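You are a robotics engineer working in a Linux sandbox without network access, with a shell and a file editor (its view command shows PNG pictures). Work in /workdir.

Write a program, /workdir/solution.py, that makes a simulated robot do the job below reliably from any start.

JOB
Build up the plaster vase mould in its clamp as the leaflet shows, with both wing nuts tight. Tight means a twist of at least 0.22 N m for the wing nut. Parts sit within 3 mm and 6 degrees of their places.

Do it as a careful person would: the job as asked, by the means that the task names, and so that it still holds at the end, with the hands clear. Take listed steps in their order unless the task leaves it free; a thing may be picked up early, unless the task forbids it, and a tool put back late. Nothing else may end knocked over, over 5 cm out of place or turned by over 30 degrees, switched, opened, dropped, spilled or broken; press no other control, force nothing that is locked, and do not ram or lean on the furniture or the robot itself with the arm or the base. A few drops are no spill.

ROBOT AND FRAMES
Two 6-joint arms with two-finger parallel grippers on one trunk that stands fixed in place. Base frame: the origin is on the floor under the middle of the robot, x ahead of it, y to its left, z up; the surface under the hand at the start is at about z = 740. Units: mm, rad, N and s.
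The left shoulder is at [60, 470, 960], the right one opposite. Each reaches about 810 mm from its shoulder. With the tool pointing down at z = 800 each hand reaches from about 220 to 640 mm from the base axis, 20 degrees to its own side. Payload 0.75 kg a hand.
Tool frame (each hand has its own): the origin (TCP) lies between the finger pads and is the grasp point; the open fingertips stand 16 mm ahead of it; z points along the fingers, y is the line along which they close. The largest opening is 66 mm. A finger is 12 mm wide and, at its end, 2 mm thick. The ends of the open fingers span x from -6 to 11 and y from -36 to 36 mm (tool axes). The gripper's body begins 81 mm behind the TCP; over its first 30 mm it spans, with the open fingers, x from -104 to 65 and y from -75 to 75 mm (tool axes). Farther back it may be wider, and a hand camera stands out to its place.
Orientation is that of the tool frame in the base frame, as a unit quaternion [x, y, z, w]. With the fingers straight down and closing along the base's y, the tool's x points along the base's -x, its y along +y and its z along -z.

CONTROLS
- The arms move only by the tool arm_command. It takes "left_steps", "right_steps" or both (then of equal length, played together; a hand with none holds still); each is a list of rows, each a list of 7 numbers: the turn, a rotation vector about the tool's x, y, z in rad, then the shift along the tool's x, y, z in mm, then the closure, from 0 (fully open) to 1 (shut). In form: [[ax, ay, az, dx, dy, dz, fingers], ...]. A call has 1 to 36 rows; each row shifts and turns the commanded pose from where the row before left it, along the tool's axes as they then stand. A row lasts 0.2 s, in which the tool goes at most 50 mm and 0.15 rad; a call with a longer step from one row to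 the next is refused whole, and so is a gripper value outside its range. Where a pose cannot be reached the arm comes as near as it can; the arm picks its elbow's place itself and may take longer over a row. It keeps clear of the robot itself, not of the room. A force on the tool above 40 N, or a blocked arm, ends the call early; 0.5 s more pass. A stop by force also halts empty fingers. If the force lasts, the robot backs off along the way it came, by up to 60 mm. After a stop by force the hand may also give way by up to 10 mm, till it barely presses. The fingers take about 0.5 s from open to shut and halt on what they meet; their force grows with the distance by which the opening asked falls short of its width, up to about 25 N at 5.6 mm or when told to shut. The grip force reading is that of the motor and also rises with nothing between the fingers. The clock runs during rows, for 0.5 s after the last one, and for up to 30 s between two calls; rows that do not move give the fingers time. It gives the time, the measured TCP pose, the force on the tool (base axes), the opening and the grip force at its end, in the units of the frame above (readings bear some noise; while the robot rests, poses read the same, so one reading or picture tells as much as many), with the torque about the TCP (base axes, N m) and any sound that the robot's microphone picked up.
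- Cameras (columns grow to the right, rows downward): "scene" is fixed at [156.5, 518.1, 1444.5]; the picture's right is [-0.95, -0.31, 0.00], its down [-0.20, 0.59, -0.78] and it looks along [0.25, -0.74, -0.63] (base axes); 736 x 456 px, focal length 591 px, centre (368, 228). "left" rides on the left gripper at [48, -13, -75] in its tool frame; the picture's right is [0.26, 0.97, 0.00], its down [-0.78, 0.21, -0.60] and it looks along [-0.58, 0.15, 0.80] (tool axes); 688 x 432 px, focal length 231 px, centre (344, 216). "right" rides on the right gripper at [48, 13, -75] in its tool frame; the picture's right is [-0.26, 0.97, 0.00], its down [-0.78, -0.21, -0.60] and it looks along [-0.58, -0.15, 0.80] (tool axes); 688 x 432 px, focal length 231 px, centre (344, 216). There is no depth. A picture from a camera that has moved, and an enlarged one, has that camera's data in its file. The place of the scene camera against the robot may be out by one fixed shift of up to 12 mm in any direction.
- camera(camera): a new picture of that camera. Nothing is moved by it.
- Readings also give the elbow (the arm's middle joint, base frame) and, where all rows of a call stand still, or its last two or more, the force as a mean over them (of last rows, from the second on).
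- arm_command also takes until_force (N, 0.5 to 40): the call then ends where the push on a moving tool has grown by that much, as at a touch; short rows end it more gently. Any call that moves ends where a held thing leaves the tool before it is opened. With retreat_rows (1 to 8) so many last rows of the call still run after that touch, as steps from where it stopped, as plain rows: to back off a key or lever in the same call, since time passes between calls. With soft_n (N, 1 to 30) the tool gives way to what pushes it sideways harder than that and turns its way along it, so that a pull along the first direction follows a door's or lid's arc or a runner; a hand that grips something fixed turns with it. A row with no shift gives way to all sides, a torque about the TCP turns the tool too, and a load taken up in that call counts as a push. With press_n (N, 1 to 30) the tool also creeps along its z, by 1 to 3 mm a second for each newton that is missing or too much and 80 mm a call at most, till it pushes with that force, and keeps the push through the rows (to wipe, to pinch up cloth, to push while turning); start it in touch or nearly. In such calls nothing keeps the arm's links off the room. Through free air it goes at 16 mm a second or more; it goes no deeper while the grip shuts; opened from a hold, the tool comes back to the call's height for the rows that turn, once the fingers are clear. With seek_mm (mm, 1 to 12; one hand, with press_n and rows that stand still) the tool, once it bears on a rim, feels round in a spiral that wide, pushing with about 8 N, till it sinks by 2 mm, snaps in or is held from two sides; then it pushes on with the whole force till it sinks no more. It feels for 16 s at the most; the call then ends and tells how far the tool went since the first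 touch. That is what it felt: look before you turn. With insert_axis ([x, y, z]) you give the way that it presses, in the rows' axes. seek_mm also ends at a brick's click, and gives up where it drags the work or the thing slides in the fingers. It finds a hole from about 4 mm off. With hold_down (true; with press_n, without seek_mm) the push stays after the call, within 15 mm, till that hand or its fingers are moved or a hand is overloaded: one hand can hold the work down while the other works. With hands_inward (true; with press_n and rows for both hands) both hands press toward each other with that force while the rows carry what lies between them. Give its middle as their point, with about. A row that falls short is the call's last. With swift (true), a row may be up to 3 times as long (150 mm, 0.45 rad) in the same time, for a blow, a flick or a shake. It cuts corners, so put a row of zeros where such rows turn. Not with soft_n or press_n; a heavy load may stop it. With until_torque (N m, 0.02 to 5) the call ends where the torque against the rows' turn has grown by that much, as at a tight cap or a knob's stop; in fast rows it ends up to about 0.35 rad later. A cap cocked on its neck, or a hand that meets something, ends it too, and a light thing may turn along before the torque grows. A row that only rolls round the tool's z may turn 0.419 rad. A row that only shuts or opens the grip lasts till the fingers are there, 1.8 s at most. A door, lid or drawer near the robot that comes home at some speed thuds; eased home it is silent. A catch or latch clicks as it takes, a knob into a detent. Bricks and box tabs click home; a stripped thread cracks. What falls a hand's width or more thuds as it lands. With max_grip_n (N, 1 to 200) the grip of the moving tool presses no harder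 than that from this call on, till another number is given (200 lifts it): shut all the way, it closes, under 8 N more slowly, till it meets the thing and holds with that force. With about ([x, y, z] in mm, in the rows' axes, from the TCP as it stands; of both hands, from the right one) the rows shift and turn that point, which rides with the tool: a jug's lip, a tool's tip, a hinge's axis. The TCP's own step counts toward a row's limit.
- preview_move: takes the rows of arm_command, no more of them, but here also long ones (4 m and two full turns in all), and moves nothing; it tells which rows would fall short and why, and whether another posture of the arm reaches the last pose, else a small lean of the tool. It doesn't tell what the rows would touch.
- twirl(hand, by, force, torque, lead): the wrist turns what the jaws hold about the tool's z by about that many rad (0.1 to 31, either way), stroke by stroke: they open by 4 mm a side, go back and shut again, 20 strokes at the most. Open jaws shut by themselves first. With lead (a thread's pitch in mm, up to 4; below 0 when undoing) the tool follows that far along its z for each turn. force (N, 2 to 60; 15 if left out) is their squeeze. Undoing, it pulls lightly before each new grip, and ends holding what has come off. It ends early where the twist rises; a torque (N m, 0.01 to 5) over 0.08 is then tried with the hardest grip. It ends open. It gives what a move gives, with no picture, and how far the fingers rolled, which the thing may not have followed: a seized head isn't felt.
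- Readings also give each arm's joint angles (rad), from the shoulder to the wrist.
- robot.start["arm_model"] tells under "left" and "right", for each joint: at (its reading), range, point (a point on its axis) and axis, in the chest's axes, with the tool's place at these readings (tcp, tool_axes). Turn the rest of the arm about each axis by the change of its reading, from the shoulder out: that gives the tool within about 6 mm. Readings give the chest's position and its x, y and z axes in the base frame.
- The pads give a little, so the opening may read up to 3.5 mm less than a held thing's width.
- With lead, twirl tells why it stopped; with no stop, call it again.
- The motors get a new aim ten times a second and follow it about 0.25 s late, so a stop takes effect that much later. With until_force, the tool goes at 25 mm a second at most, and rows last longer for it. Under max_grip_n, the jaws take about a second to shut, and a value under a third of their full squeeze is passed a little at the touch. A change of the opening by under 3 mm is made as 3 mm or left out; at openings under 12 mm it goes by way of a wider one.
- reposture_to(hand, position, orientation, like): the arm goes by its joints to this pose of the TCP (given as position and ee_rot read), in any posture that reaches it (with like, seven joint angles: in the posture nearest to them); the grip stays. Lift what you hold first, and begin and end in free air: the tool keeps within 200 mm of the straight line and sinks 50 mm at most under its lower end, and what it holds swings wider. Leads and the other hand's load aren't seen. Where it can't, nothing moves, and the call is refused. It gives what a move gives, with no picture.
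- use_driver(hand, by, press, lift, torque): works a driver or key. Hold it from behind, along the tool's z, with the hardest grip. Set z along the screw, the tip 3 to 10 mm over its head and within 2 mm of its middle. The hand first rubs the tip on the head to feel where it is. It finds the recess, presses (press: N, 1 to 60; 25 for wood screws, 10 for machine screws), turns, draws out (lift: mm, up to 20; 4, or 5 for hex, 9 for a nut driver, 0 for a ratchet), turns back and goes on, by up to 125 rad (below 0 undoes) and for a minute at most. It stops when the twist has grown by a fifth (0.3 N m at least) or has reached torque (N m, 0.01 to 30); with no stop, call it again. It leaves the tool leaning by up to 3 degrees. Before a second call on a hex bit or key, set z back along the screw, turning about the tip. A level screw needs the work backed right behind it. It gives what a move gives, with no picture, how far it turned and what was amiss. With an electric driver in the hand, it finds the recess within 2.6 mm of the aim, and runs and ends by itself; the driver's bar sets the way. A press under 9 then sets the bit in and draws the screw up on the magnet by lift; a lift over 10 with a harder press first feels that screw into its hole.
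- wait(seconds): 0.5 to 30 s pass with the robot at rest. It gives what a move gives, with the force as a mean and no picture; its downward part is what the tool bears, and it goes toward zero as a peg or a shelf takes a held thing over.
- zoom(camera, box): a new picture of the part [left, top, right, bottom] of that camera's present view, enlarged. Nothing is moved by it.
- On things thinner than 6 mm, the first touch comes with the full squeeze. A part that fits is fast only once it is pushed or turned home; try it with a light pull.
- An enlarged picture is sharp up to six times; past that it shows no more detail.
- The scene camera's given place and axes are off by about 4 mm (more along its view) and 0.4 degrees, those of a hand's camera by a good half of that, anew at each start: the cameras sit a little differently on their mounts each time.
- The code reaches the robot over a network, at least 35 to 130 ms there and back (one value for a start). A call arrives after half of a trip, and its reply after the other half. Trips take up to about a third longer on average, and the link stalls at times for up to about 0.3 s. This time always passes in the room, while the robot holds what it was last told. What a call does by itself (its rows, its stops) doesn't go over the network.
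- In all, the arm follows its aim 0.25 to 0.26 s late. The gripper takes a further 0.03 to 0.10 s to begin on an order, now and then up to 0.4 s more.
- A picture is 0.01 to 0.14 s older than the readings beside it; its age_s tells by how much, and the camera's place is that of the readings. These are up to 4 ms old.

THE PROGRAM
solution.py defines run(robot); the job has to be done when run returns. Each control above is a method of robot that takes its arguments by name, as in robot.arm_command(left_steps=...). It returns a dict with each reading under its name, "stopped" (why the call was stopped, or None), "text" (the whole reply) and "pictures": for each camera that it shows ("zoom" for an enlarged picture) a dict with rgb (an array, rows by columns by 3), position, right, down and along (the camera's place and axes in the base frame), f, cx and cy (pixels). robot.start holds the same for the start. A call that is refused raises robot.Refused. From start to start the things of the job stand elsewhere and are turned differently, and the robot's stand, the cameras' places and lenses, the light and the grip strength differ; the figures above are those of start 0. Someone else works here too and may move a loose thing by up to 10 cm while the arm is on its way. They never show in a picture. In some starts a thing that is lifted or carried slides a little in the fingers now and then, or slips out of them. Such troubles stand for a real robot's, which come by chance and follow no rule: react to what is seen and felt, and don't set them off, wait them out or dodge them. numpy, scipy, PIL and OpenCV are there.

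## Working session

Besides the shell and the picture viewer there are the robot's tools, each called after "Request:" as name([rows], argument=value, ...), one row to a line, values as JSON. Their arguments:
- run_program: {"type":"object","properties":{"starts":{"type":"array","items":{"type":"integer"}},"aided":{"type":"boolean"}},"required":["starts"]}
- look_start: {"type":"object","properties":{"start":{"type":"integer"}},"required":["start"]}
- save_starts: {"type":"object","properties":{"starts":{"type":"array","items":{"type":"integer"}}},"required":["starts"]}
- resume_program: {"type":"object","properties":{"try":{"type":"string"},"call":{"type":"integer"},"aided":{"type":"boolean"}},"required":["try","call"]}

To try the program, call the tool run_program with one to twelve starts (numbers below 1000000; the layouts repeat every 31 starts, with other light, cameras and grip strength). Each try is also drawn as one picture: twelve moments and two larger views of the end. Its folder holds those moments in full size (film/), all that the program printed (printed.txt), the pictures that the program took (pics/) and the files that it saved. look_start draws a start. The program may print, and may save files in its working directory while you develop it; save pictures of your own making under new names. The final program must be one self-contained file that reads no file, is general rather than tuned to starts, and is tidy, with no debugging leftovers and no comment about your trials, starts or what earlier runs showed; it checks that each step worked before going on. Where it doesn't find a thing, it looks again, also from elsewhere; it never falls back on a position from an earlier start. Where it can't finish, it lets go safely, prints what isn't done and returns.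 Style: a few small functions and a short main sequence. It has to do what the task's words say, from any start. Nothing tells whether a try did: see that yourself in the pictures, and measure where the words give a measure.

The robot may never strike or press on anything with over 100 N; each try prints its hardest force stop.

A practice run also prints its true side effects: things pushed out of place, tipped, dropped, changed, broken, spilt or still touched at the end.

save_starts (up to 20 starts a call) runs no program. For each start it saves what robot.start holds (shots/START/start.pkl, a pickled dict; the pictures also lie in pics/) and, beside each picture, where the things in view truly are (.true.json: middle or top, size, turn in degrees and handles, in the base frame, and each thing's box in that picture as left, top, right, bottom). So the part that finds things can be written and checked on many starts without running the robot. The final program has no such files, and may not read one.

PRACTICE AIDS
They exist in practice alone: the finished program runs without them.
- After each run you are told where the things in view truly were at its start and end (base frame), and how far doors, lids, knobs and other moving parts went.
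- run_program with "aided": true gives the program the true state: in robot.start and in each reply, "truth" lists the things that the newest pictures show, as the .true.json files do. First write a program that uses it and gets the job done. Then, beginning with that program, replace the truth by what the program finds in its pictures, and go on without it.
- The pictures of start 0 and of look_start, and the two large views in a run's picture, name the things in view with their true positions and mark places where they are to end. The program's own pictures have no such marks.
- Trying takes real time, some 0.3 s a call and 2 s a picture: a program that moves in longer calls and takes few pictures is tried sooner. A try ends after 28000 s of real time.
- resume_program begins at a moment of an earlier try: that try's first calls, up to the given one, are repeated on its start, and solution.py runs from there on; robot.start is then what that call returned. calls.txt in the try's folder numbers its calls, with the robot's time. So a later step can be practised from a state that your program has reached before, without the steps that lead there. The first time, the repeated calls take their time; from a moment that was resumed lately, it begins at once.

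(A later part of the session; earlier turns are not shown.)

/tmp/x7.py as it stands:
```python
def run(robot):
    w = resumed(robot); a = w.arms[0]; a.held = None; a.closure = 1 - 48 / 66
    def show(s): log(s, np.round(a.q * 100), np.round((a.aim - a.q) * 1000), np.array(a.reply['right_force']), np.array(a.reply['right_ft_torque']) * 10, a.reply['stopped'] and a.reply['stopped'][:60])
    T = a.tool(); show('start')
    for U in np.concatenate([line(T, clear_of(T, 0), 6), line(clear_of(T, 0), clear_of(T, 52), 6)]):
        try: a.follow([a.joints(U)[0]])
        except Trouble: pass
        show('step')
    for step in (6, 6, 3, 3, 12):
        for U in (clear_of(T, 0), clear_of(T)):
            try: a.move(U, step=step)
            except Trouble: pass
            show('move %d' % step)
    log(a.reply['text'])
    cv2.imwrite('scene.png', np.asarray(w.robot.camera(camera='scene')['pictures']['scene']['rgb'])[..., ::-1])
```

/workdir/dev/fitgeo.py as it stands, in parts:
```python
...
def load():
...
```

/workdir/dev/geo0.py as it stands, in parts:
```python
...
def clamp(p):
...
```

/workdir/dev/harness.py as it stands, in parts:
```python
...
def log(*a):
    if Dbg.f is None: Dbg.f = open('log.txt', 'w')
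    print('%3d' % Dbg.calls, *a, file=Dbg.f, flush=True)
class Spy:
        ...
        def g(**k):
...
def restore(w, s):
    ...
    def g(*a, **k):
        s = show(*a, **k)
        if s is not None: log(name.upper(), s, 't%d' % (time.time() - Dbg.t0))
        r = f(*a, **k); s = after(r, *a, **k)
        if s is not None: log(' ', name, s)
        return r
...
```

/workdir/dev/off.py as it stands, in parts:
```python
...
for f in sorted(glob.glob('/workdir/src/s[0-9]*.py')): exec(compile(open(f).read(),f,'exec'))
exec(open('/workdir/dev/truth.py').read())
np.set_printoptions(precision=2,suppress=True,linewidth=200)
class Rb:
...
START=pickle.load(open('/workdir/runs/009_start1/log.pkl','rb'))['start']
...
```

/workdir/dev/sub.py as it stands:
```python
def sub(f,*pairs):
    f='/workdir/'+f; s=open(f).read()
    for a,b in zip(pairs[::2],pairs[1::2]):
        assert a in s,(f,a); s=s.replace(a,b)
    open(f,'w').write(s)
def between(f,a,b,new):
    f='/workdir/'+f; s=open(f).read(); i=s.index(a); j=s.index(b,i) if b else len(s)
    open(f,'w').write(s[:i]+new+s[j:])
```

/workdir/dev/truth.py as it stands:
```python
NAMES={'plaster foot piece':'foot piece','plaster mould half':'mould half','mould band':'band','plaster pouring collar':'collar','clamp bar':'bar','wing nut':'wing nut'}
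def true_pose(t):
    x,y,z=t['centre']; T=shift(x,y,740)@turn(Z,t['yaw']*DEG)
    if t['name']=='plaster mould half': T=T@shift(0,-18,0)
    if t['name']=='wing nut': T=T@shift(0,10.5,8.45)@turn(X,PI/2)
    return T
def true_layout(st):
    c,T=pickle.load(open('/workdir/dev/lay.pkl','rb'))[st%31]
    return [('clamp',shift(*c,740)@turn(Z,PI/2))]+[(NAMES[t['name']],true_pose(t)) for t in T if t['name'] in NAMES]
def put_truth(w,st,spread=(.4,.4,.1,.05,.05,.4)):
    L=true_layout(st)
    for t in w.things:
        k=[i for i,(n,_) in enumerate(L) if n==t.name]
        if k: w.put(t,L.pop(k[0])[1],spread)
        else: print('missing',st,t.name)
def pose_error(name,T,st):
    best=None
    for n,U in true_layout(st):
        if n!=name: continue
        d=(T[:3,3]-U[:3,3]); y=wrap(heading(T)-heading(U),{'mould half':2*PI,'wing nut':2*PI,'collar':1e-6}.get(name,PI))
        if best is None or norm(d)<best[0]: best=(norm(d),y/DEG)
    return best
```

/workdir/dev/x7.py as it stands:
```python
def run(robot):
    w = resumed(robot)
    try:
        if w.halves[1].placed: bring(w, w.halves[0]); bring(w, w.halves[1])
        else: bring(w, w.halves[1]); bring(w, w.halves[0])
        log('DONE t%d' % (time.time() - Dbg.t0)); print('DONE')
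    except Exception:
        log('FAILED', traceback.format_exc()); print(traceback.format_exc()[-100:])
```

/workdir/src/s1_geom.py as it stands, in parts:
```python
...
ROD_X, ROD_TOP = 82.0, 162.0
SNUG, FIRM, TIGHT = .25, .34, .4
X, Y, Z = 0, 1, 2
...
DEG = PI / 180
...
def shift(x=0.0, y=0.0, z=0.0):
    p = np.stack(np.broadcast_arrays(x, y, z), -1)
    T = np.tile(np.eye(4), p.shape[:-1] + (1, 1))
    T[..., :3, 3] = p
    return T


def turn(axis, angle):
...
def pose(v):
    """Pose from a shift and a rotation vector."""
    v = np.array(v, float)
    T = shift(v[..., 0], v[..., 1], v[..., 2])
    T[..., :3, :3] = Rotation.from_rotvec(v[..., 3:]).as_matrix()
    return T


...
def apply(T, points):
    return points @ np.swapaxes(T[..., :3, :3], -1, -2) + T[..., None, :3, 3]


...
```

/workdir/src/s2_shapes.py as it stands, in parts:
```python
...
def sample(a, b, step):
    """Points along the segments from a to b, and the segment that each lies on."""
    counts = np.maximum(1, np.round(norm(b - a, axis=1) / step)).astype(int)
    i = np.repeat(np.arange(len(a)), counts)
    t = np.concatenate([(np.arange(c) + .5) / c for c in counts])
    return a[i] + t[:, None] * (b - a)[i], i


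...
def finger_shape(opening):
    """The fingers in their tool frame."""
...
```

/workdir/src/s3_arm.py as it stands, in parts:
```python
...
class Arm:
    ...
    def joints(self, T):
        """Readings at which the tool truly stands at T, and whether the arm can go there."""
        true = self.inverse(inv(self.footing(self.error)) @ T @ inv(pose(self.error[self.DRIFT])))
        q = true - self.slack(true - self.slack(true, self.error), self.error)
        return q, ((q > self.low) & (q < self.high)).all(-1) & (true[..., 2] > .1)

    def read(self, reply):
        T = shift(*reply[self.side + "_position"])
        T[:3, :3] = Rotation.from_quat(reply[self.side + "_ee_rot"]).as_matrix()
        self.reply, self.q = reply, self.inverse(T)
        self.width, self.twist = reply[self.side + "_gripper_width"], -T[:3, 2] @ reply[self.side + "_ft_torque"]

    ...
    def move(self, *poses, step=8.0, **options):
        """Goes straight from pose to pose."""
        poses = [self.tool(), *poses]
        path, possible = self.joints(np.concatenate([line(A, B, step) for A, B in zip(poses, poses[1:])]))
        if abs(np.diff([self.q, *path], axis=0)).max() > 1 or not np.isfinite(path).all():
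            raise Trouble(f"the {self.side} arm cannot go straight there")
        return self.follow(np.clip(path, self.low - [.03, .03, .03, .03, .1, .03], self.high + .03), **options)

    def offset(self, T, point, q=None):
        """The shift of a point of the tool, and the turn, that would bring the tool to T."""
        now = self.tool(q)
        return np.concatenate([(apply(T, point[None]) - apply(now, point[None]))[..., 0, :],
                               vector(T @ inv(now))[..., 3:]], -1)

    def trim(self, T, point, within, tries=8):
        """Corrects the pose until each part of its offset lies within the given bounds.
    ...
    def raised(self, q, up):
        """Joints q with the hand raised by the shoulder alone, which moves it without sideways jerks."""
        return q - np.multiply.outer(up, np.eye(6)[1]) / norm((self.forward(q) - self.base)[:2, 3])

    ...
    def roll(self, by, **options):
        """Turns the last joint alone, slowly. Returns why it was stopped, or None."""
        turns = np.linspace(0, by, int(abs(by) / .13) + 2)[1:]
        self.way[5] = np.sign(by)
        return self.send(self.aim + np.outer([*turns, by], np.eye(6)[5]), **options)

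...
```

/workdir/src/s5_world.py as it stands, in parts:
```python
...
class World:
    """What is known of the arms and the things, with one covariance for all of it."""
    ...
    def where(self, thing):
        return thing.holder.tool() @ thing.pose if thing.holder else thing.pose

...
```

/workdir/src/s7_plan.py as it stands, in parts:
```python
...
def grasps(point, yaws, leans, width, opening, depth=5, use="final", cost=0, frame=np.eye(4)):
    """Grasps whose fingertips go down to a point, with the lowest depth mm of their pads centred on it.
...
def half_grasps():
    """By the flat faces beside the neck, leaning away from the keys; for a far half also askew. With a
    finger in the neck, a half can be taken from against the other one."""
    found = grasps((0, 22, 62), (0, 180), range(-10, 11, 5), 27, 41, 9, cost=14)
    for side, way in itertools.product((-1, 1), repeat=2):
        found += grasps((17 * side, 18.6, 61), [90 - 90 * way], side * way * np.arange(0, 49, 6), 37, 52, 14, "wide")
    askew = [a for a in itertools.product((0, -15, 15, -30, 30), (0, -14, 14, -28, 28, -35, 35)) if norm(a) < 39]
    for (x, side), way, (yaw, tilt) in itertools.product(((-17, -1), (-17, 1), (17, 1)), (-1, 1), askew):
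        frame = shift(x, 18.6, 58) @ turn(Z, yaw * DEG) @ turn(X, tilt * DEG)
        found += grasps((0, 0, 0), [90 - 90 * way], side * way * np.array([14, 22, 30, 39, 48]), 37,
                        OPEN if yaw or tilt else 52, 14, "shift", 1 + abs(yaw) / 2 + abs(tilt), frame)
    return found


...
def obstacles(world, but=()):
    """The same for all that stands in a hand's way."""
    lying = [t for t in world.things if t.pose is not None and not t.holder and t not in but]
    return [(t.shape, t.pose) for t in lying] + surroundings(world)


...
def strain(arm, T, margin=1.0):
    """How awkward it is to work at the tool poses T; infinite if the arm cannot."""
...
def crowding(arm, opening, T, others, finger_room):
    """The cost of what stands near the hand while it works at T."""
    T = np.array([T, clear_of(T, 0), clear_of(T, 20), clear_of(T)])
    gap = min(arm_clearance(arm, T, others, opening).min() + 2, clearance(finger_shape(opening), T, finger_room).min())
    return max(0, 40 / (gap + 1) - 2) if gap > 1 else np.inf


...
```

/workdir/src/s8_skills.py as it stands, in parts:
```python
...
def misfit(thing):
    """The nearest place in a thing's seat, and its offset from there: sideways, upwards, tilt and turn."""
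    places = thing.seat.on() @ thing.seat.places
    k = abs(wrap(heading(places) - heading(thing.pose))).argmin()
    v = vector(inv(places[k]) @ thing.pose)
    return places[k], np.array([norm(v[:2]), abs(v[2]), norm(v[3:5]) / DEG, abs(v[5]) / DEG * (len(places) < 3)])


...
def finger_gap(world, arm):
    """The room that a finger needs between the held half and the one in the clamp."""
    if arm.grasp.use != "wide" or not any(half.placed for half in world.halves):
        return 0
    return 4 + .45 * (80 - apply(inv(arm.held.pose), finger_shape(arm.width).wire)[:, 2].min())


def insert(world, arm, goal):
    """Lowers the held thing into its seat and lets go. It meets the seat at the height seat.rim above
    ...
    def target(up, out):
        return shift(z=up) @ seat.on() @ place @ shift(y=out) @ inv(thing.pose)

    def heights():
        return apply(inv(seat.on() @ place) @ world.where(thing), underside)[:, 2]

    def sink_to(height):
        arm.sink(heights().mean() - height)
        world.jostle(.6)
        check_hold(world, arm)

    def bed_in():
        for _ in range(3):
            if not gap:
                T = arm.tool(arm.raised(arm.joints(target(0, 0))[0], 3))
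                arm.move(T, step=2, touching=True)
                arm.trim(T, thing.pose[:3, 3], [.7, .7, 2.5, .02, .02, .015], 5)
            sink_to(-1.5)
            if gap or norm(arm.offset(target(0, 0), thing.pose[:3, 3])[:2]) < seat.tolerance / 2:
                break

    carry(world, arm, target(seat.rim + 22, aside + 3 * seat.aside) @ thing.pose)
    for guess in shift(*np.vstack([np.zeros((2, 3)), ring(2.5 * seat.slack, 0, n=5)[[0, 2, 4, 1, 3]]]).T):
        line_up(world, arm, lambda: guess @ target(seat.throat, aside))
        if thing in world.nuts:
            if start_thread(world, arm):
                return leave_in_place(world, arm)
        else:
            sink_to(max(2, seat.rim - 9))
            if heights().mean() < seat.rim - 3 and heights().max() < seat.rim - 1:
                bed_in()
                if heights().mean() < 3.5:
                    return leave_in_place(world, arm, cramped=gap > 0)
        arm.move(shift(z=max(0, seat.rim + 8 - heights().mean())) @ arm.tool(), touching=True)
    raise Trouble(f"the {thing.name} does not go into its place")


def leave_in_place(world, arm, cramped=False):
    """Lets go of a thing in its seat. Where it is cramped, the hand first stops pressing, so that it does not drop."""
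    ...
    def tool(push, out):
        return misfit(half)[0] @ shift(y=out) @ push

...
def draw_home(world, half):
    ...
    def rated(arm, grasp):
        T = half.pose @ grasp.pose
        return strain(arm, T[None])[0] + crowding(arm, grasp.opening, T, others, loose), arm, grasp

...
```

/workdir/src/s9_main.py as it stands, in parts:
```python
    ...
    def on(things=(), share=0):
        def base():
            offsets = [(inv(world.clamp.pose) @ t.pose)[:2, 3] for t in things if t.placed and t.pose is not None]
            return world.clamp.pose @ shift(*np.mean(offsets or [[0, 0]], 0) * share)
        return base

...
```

```bash
cd /workdir; export OMP_NUM_THREADS=1 OPENBLAS_NUM_THREADS=1; cat > /tmp/e.py <<'EOF'
import sys; sys.path.insert(0,'/workdir/dev')
from sub import *
sub('src/s8_skills.py','''            if not gap:
                T = arm.tool(arm.raised(arm.joints(target(0, 0))[0], 3))
                arm.move(T, step=2, touching=True)
                arm.trim(T, thing.pose[:3, 3], [.7, .7, 2.5, .02, .02, .015], 5)
            sink_to(-1.5)
            if gap or norm(arm.offset(target(0, 0), thing.pose[:3, 3])[:2]) < seat.tolerance / 2:
                break
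''','''            T = arm.tool(arm.raised(arm.joints(target(0, gap))[0], 3))
            arm.move(T, step=2, touching=True)
            arm.trim(T, thing.pose[:3, 3], [.7, .7, 2.5, .02, .02, .015], 5)
            sink_to(-1.5)
            if norm(arm.offset(target(0, gap), thing.pose[:3, 3])[:2]) < (1.6 if gap else seat.tolerance / 2):
                break
        return heights().mean() < 3.5 and (inv(seat.on() @ place) @ world.where(thing))[1, 3] < BRINK
''','''            if heights().mean() < seat.rim - 3 and heights().max() < seat.rim - 1:
                bed_in()
                if heights().mean() < 3.5:
                    return leave_in_place(world, arm, cramped=gap > 0)
''','''            if heights().mean() < seat.rim - 3 and heights().max() < seat.rim - 1 and bed_in():
                return leave_in_place(world, arm, cramped=gap > 0)
''','''    def bed_in():
''','''    def bed_in():
        """Returns whether the thing is down, and not so far back that it would topple."""
''','''    return 4 + .45 * (80 - apply(inv(arm.held.pose), finger_shape(arm.width).wire)[:, 2].min())''',
'''    tip = apply(inv(arm.held.pose), finger_shape(arm.width).wire)[:, 2].min()
    return min(4.5 + .45 * (80 - tip), FARTHEST_BACK - 2.3)''')
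sub('src/s8_skills.py','< BRINK','< FARTHEST_BACK')
sub('src/s1_geom.py','SNUG, FIRM','FARTHEST_BACK = 16.0\nSNUG, FIRM')
EOF
python3 /tmp/e.py; cat > /tmp/t4.py <<'EOF'
exec(open('/workdir/dev/off.py').read())
import re
for run in '034_start48 034_start40 039_start26 035_start69 034_start41 039_start22 041_start100 035_start68 041_start61 039_start21'.split():
    f=f'/workdir/runs/{run}/log.txt'
    cs=[int(x) for x in re.findall(r'(\d+) BRING band',open(f).read())]
    w=World(Rb(START)); restore(w,pickle.load(open(f'/workdir/runs/{run}/state{cs[-1]:03d}.pkl','rb')))
    half=w.halves[0]; half.pose=misfit(half)[0]@shift(y=3); gap=3
    others=obstacles(w,[half]); loose = obstacles(w, [t for t in w.things if t.placed]); out=[]
    for ln,tilt,yaw in ((10,0,0),(15,0,0),(20,0,0),(25,0,0),(30,0,0),(10,6,0),(15,6,0),(10,10,0),(10,0,15),(15,0,15),(15,0,25)):
        G=[g for s in (-1,1) for s2 in (-1,1) for g in grasps((0,0,0),(0,180),(-ln,ln),27,41,9,frame=shift(0,22,62)@turn(Z,s2*yaw*DEG)@turn(X,s*tilt*DEG))]
        d=[strain(a,(half.pose@g.pose)[None])[0]+crowding(a,g.opening,half.pose@g.pose,others,loose) for a in w.arms for g in G if np.isfinite(strain(a,(half.pose@g.pose)[None])[0])]
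        out.append(round(float(min(d,default=np.inf)),1))
    print(run,w.clamp.pose[:2,3].round(-1),out,flush=True)
EOF
python3 /tmp/t4.py
```

```text
034_start48 [ 540. -130.] [inf, inf, 1.7, 2.2, 2.7, 1.2, 0.6, 0.4, inf, 1.1, 0.7]
034_start40 [440.  20.] [inf, 0.9, 0.8, 1.9, 2.6, 0.6, 0.3, 0.3, 1.7, 0.5, 1.7]
039_start26 [440. -30.] [inf, 0.9, 0.7, 1.8, 2.6, 0.6, 0.3, 0.3, 1.8, 0.6, 2.1]
035_start69 [480.  80.] [inf, 1.3, 0.8, 1.7, 2.6, 0.7, 0.4, 0.3, 1.8, 0.5, 1.2]
034_start41 [490.  20.] [inf, inf, inf, 4.2, 3.7, inf, inf, inf, inf, inf, inf]
039_start22 [490.  30.] [inf, inf, inf, 3.1, 3.1, inf, 2.7, inf, inf, inf, inf]
041_start100 [490.  70.] [inf, 1.8, 1.1, 1.8, 2.7, 1.0, 0.4, 0.4, inf, 0.7, 1.2]
035_start68 [490. -80.] [inf, 1.3, 0.8, 1.7, 2.5, 0.7, 0.4, 0.3, 1.7, 0.5, 0.7]
041_start61 [490. -80.] [inf, 1.0, 0.8, 1.7, 2.6, 0.5, 0.3, 0.3, 1.4, 0.4, 0.5]
039_start21 [500. -80.] [inf, 1.1, 0.9, 1.9, 2.8, 0.5, 0.3, 0.3, 1.5, 0.5, 1.2]
```

```bash
cd /workdir; export OMP_NUM_THREADS=1 OPENBLAS_NUM_THREADS=1; cat > /tmp/t5.py <<'EOF'
exec(open('/workdir/dev/off.py').read())
def inner(opening,T):
    s=finger_shape(opening); P=np.vstack([sample(c[:4],c[4:],.5)[0] for c in s.corners]+[sample(c[4:],np.roll(c[4:],1,0),.5)[0] for c in s.corners]+[sample(c[:4],np.roll(c[:4],1,0),.5)[0] for c in s.corners])
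    P=apply(T,P); return P[(P[:,1]<22)&(P[:,2]<79)]
def room(P): return np.where(P[:,2]>71,15,11.5)-np.hypot(P[:,0],P[:,1])
for ln in (0,10,-10,15,-15,20,-20,25,-25):
  for z in (62,65):
    o=[]
    for dx in (0,-1.5,-3,-4.5):
        g=grasps((dx*np.sign(ln),22,z),(0,),(-ln,),27,41,9)[0]
        P=inner(41,g.pose); r=room(P).min(); side=np.sign(np.mean(P[P[:,2]>77,0])-np.mean(P[P[:,2]<z+2,0]))
        for op in np.arange(41,10,-.5):
            Q=inner(op,g.pose); k=room(Q).argmin()
            if room(Q)[k]<0: break
        o.append('dx%.1f room %.1f w %.1f at %s'%(dx,r,op/2+15,Q[k].round(0)))
    print(ln,z,side,' | '.join(o))
EOF
python3 /tmp/t5.py
```

```text
0 62 1.0 dx0.0 room 2.2 w 27.0 at [-7.  9. 71.] | dx-1.5 room 2.2 w 27.0 at [-7.  9. 71.] | dx-3.0 room 2.2 w 27.0 at [-7.  9. 71.] | dx-4.5 room 2.2 w 27.0 at [-7.  9. 71.]
0 65 1.0 dx0.0 room 3.9 w 27.0 at [-7.  9. 71.] | dx-1.5 room 3.9 w 27.0 at [-7.  9. 71.] | dx-3.0 room 3.9 w 27.0 at [-7.  9. 71.] | dx-4.5 room 3.9 w 27.0 at [-7.  9. 71.]
10 62 1.0 dx0.0 room 0.5 w 28.0 at [-7.  9. 64.] | dx-1.5 room 1.7 w 29.2 at [-9.  8. 64.] | dx-3.0 room 0.6 w 31.5 at [-10.   5.  64.] | dx-4.5 room -0.9 w 35.5 at [-12.  -3.  71.]
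10 65 1.0 dx0.0 room 2.6 w 28.0 at [-7.  9. 67.] | dx-1.5 room 2.4 w 29.2 at [-9.  8. 67.] | dx-3.0 room 0.9 w 31.5 at [-10.   5.  67.] | dx-4.5 room -0.5 w 35.5 at [-12.  -2.  71.]
-10 62 -1.0 dx0.0 room 1.8 w 27.2 at [ 7.  9. 71.] | dx-1.5 room 2.3 w 28.5 at [ 9.  8. 71.] | dx-3.0 room 0.9 w 30.8 at [10.  6. 71.] | dx-4.5 room -0.5 w 35.5 at [12. -3. 71.]
-10 65 -1.0 dx0.0 room 3.6 w 27.0 at [ 7. 10. 71.] | dx-1.5 room 3.1 w 28.2 at [ 8.  8. 71.] | dx-3.0 room 1.7 w 30.0 at [10.  7. 71.] | dx-4.5 room 0.2 w 33.2 at [11.  3. 71.]
15 62 1.0 dx0.0 room -1.0 w 35.5 at [13. -9. 79.] | dx-1.5 room 0.2 w 30.0 at [-9.  7. 65.] | dx-3.0 room 0.7 w 32.8 at [-11.   4.  65.] | dx-4.5 room -0.8 w 35.5 at [-12.   1.  65.]
15 65 1.0 dx0.0 room 1.6 w 28.2 at [-8.  9. 68.] | dx-1.5 room 2.2 w 30.0 at [-9.  7. 68.] | dx-3.0 room 0.7 w 32.8 at [-11.   4.  68.] | dx-4.5 room -0.8 w 35.5 at [-12.   1.  68.]
-15 62 -1.0 dx0.0 room 0.9 w 27.5 at [ 7.  9. 65.] | dx-1.5 room 2.0 w 28.8 at [ 8.  8. 65.] | dx-3.0 room 1.0 w 30.8 at [10.  6. 71.] | dx-4.5 room -0.5 w 35.5 at [12. -3. 71.]
-15 65 -1.0 dx0.0 room 3.1 w 27.5 at [ 7.  9. 68.] | dx-1.5 room 2.9 w 28.8 at [ 8.  8. 68.] | dx-3.0 room 1.5 w 30.8 at [10.  6. 71.] | dx-4.5 room -0.0 w 35.5 at [11. -2. 71.]
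20 62 1.0 dx0.0 room -2.6 w 35.5 at [ 15. -10.  79.] | dx-1.5 room -1.4 w 35.5 at [ 13. -10.  79.] | dx-3.0 room -0.2 w 35.5 at [ 12. -10.  79.] | dx-4.5 room -1.4 w 35.5 at [-13.   1.  65.]
20 65 1.0 dx0.0 room 0.2 w 28.8 at [-8.  8. 68.] | dx-1.5 room 1.5 w 30.8 at [-10.   6.  68.] | dx-3.0 room 0.1 w 34.5 at [-11.   2.  68.] | dx-4.5 room -1.4 w 35.5 at [-13.   1.  68.]
-20 62 -1.0 dx0.0 room -0.2 w 35.5 at [-12.  -9.  79.] | dx-1.5 room 1.0 w 29.2 at [ 9.  8. 65.] | dx-3.0 room 0.9 w 31.5 at [10.  5. 65.] | dx-4.5 room -0.5 w 35.5 at [12. -3. 71.]
-20 65 -1.0 dx0.0 room 2.3 w 28.0 at [ 7.  9. 68.] | dx-1.5 room 2.6 w 29.2 at [ 9.  8. 68.] | dx-3.0 room 1.2 w 31.5 at [10.  5. 68.] | dx-4.5 room -0.3 w 35.5 at [12.  1. 68.]
25 62 1.0 dx0.0 room -4.5 w 35.5 at [ 17. -10.  79.] | dx-1.5 room -3.3 w 35.5 at [ 15. -10.  79.] | dx-3.0 room -2.1 w 35.5 at [ 14. -10.  79.] | dx-4.5 room -2.0 w 35.5 at [-13.   1.  66.]
25 65 1.0 dx0.0 room -1.1 w 35.5 at [14. -9. 79.] | dx-1.5 room 0.1 w 31.8 at [-10.   5.  69.] | dx-3.0 room -0.5 w 35.5 at [-12.   1.  69.] | dx-4.5 room -2.0 w 35.5 at [-13.   1.  69.]
-25 62 -1.0 dx0.0 room -1.5 w 35.5 at [-14.  -9.  79.] | dx-1.5 room -0.3 w 35.5 at [-12.  -9.  79.] | dx-3.0 room 0.8 w 32.2 at [11.  5. 66.] | dx-4.5 room -0.7 w 35.5 at [12.  1. 66.]
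-25 65 -1.0 dx0.0 room 1.2 w 28.2 at [ 8.  9. 69.] | dx-1.5 room 2.3 w 29.8 at [ 9.  7. 69.] | dx-3.0 room 0.8 w 32.2 at [11.  5. 69.] | dx-4.5 room -0.7 w 35.5 at [12.  1. 69.]
```

```bash
cd /workdir; export OMP_NUM_THREADS=1 OPENBLAS_NUM_THREADS=1; cat > /tmp/e.py <<'EOF'
import sys; sys.path.insert(0,'/workdir/dev')
from sub import *
sub('src/s7_plan.py','''27, 41, 9, cost=14)
''','''27, 41, 9, cost=14)
    found += grasps((0, 22, 66), (0, 180), (-20, -15, 15, 20, 25), 28, 41, 6, cost=24)
''')
sub('src/s8_skills.py','''        return strain(arm, T[None])[0] + crowding(arm, grasp.opening, T, others, loose), arm, grasp''','''        return strain(arm, T[None])[0] + crowding(arm, grasp.opening, T, others, loose) + grasp.cost, arm, grasp''')
EOF
python3 /tmp/e.py; awk 'length>120' src/*.py; python3 dev/res.py 041_start101 193 && ./build.sh dev/harness.py dev/state.py dev/x7.py
```

```text
2129 solution.py
```

Request:
resume_program(try="041_start101", call=193)

```text
start 101: the program ran to its end; ended at 538 s after 45 calls; force stops 0; side effects: none; picture: runs/042_start101/film.png
truly, at the start (base frame, mm): plaster foot piece middle [517.0, -268.0, 754.0], turned -8.0 degrees; plaster mould half middle [591.0, 110.0, 780.0], turned 144.0 degrees; plaster mould half middle [383.0, 50.0, 780.0], turned 86.0 degrees; mould band middle [335.0, -303.0, 748.0], turned 89.0 degrees; plaster pouring collar middle [380.0, -126.0, 754.0], turned 122.0 degrees; clamp bar middle [304.0, -109.0, 747.0], turned -90.0 degrees; wing nut middle [594.0, -169.0, 748.0], turned -162.0 degrees; wing nut middle [429.0, -304.0, 748.0], turned -93.0 degrees; firing rod middle [405.0, 260.0, 763.0], turned 0.0 degrees; firing rod middle [405.0, 300.0, 763.0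], turned 0.0 degrees; drilled post middle [545.0, 300.0, 838.0], turned -90.0 degrees
truly, at the end (base frame, mm): plaster foot piece middle [489.0, -79.0, 772.0], turned 90.0 degrees; plaster mould half middle [508.0, -79.0, 816.0], turned -90.0 degrees; plaster mould half middle [472.0, -79.0, 816.0], turned 90.0 degrees; mould band middle [335.0, -303.0, 748.0], turned 89.0 degrees; plaster pouring collar middle [380.0, -126.0, 754.0], turned 122.0 degrees; clamp bar middle [304.0, -109.0, 747.0], turned -90.0 degrees; wing nut middle [340.0, -204.0, 748.0], turned -102.0 degrees; wing nut middle [429.0, -304.0, 748.0], turned -93.0 degrees; mould leaflet middle [773.0, -137.0, 873.0], turned -93.0 degrees; firing rod middle [405.0, 340.0, 763.0], turned 0.0 degrees; firing rod middle [405.0, 300.0, 763.0], turned 0.0 degrees; firing rod middle [405.0, 260.0, 763.0], turned 0.0 degrees; square foot middle [470.0, 460.0, 759.0], turned -90.0 degrees; drilled post middle [545.0, 300.0, 838.0], turned -90.0 degrees; rod rest middle [450.0, 300.0, 753.0], turned -90.0 degrees
DONE
```

```bash
cd /workdir; ls; cat build.sh; awk 'length>120' src/*.py | head; wc -l src/*.py; diff -r bak/src_041 src
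```

```text
bak
build.sh
dev
pics
runs
shots
solution.py
src
start0
#!/bin/bash
cd /workdir; cat src/s[0-9]*.py "$@" > solution.py; python3 -c "import ast;ast.parse(open('solution.py').read())"; python3 -m pyflakes solution.py 2>/dev/null | head; wc -l solution.py
   97 src/s1_geom.py
  219 src/s2_shapes.py
  188 src/s3_arm.py
  120 src/s4_vision.py
  164 src/s5_world.py
  103 src/s6_search.py
  382 src/s7_plan.py
  647 src/s8_skills.py
   96 src/s9_main.py
 2016 total
diff -r bak/src_041/s1_geom.py src/s1_geom.py
21a22
> FARTHEST_BACK = 16.0
diff -r bak/src_041/s7_plan.py src/s7_plan.py
26a27
>     found += grasps((0, 22, 66), (0, 180), (-20, -15, 15, 20, 25), 28, 41, 6, cost=24)
diff -r bak/src_041/s8_skills.py src/s8_skills.py
346c346,347
<     return 4 + .45 * (80 - apply(inv(arm.held.pose), finger_shape(arm.width).wire)[:, 2].min())
---
>     tip = apply(inv(arm.held.pose), finger_shape(arm.width).wire)[:, 2].min()
>     return min(4.5 + .45 * (80 - tip), FARTHEST_BACK - 2.3)
367a369
>         """Returns whether the thing is down, and not so far back that it would topple."""
369,372c371,373
<             if not gap:
<                 T = arm.tool(arm.raised(arm.joints(target(0, 0))[0], 3))
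<                 arm.move(T, step=2, touching=True)
<                 arm.trim(T, thing.pose[:3, 3], [.7, .7, 2.5, .02, .02, .015], 5)
---
>             T = arm.tool(arm.raised(arm.joints(target(0, gap))[0], 3))
>             arm.move(T, step=2, touching=True)
>             arm.trim(T, thing.pose[:3, 3], [.7, .7, 2.5, .02, .02, .015], 5)
374c375
<             if gap or norm(arm.offset(target(0, 0), thing.pose[:3, 3])[:2]) < seat.tolerance / 2:
---
>             if norm(arm.offset(target(0, gap), thing.pose[:3, 3])[:2]) < (1.6 if gap else seat.tolerance / 2):
375a377
>         return heights().mean() < 3.5 and (inv(seat.on() @ place) @ world.where(thing))[1, 3] < FARTHEST_BACK
385,388c387,388
<             if heights().mean() < seat.rim - 3 and heights().max() < seat.rim - 1:
<                 bed_in()
<                 if heights().mean() < 3.5:
<                     return leave_in_place(world, arm, cramped=gap > 0)
---
>             if heights().mean() < seat.rim - 3 and heights().max() < seat.rim - 1 and bed_in():
>                 return leave_in_place(world, arm, cramped=gap > 0)
443c443
<         return strain(arm, T[None])[0] + crowding(arm, grasp.opening, T, others, loose), arm, grasp
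---
>         return strain(arm, T[None])[0] + crowding(arm, grasp.opening, T, others, loose) + grasp.cost, arm, grasp
```

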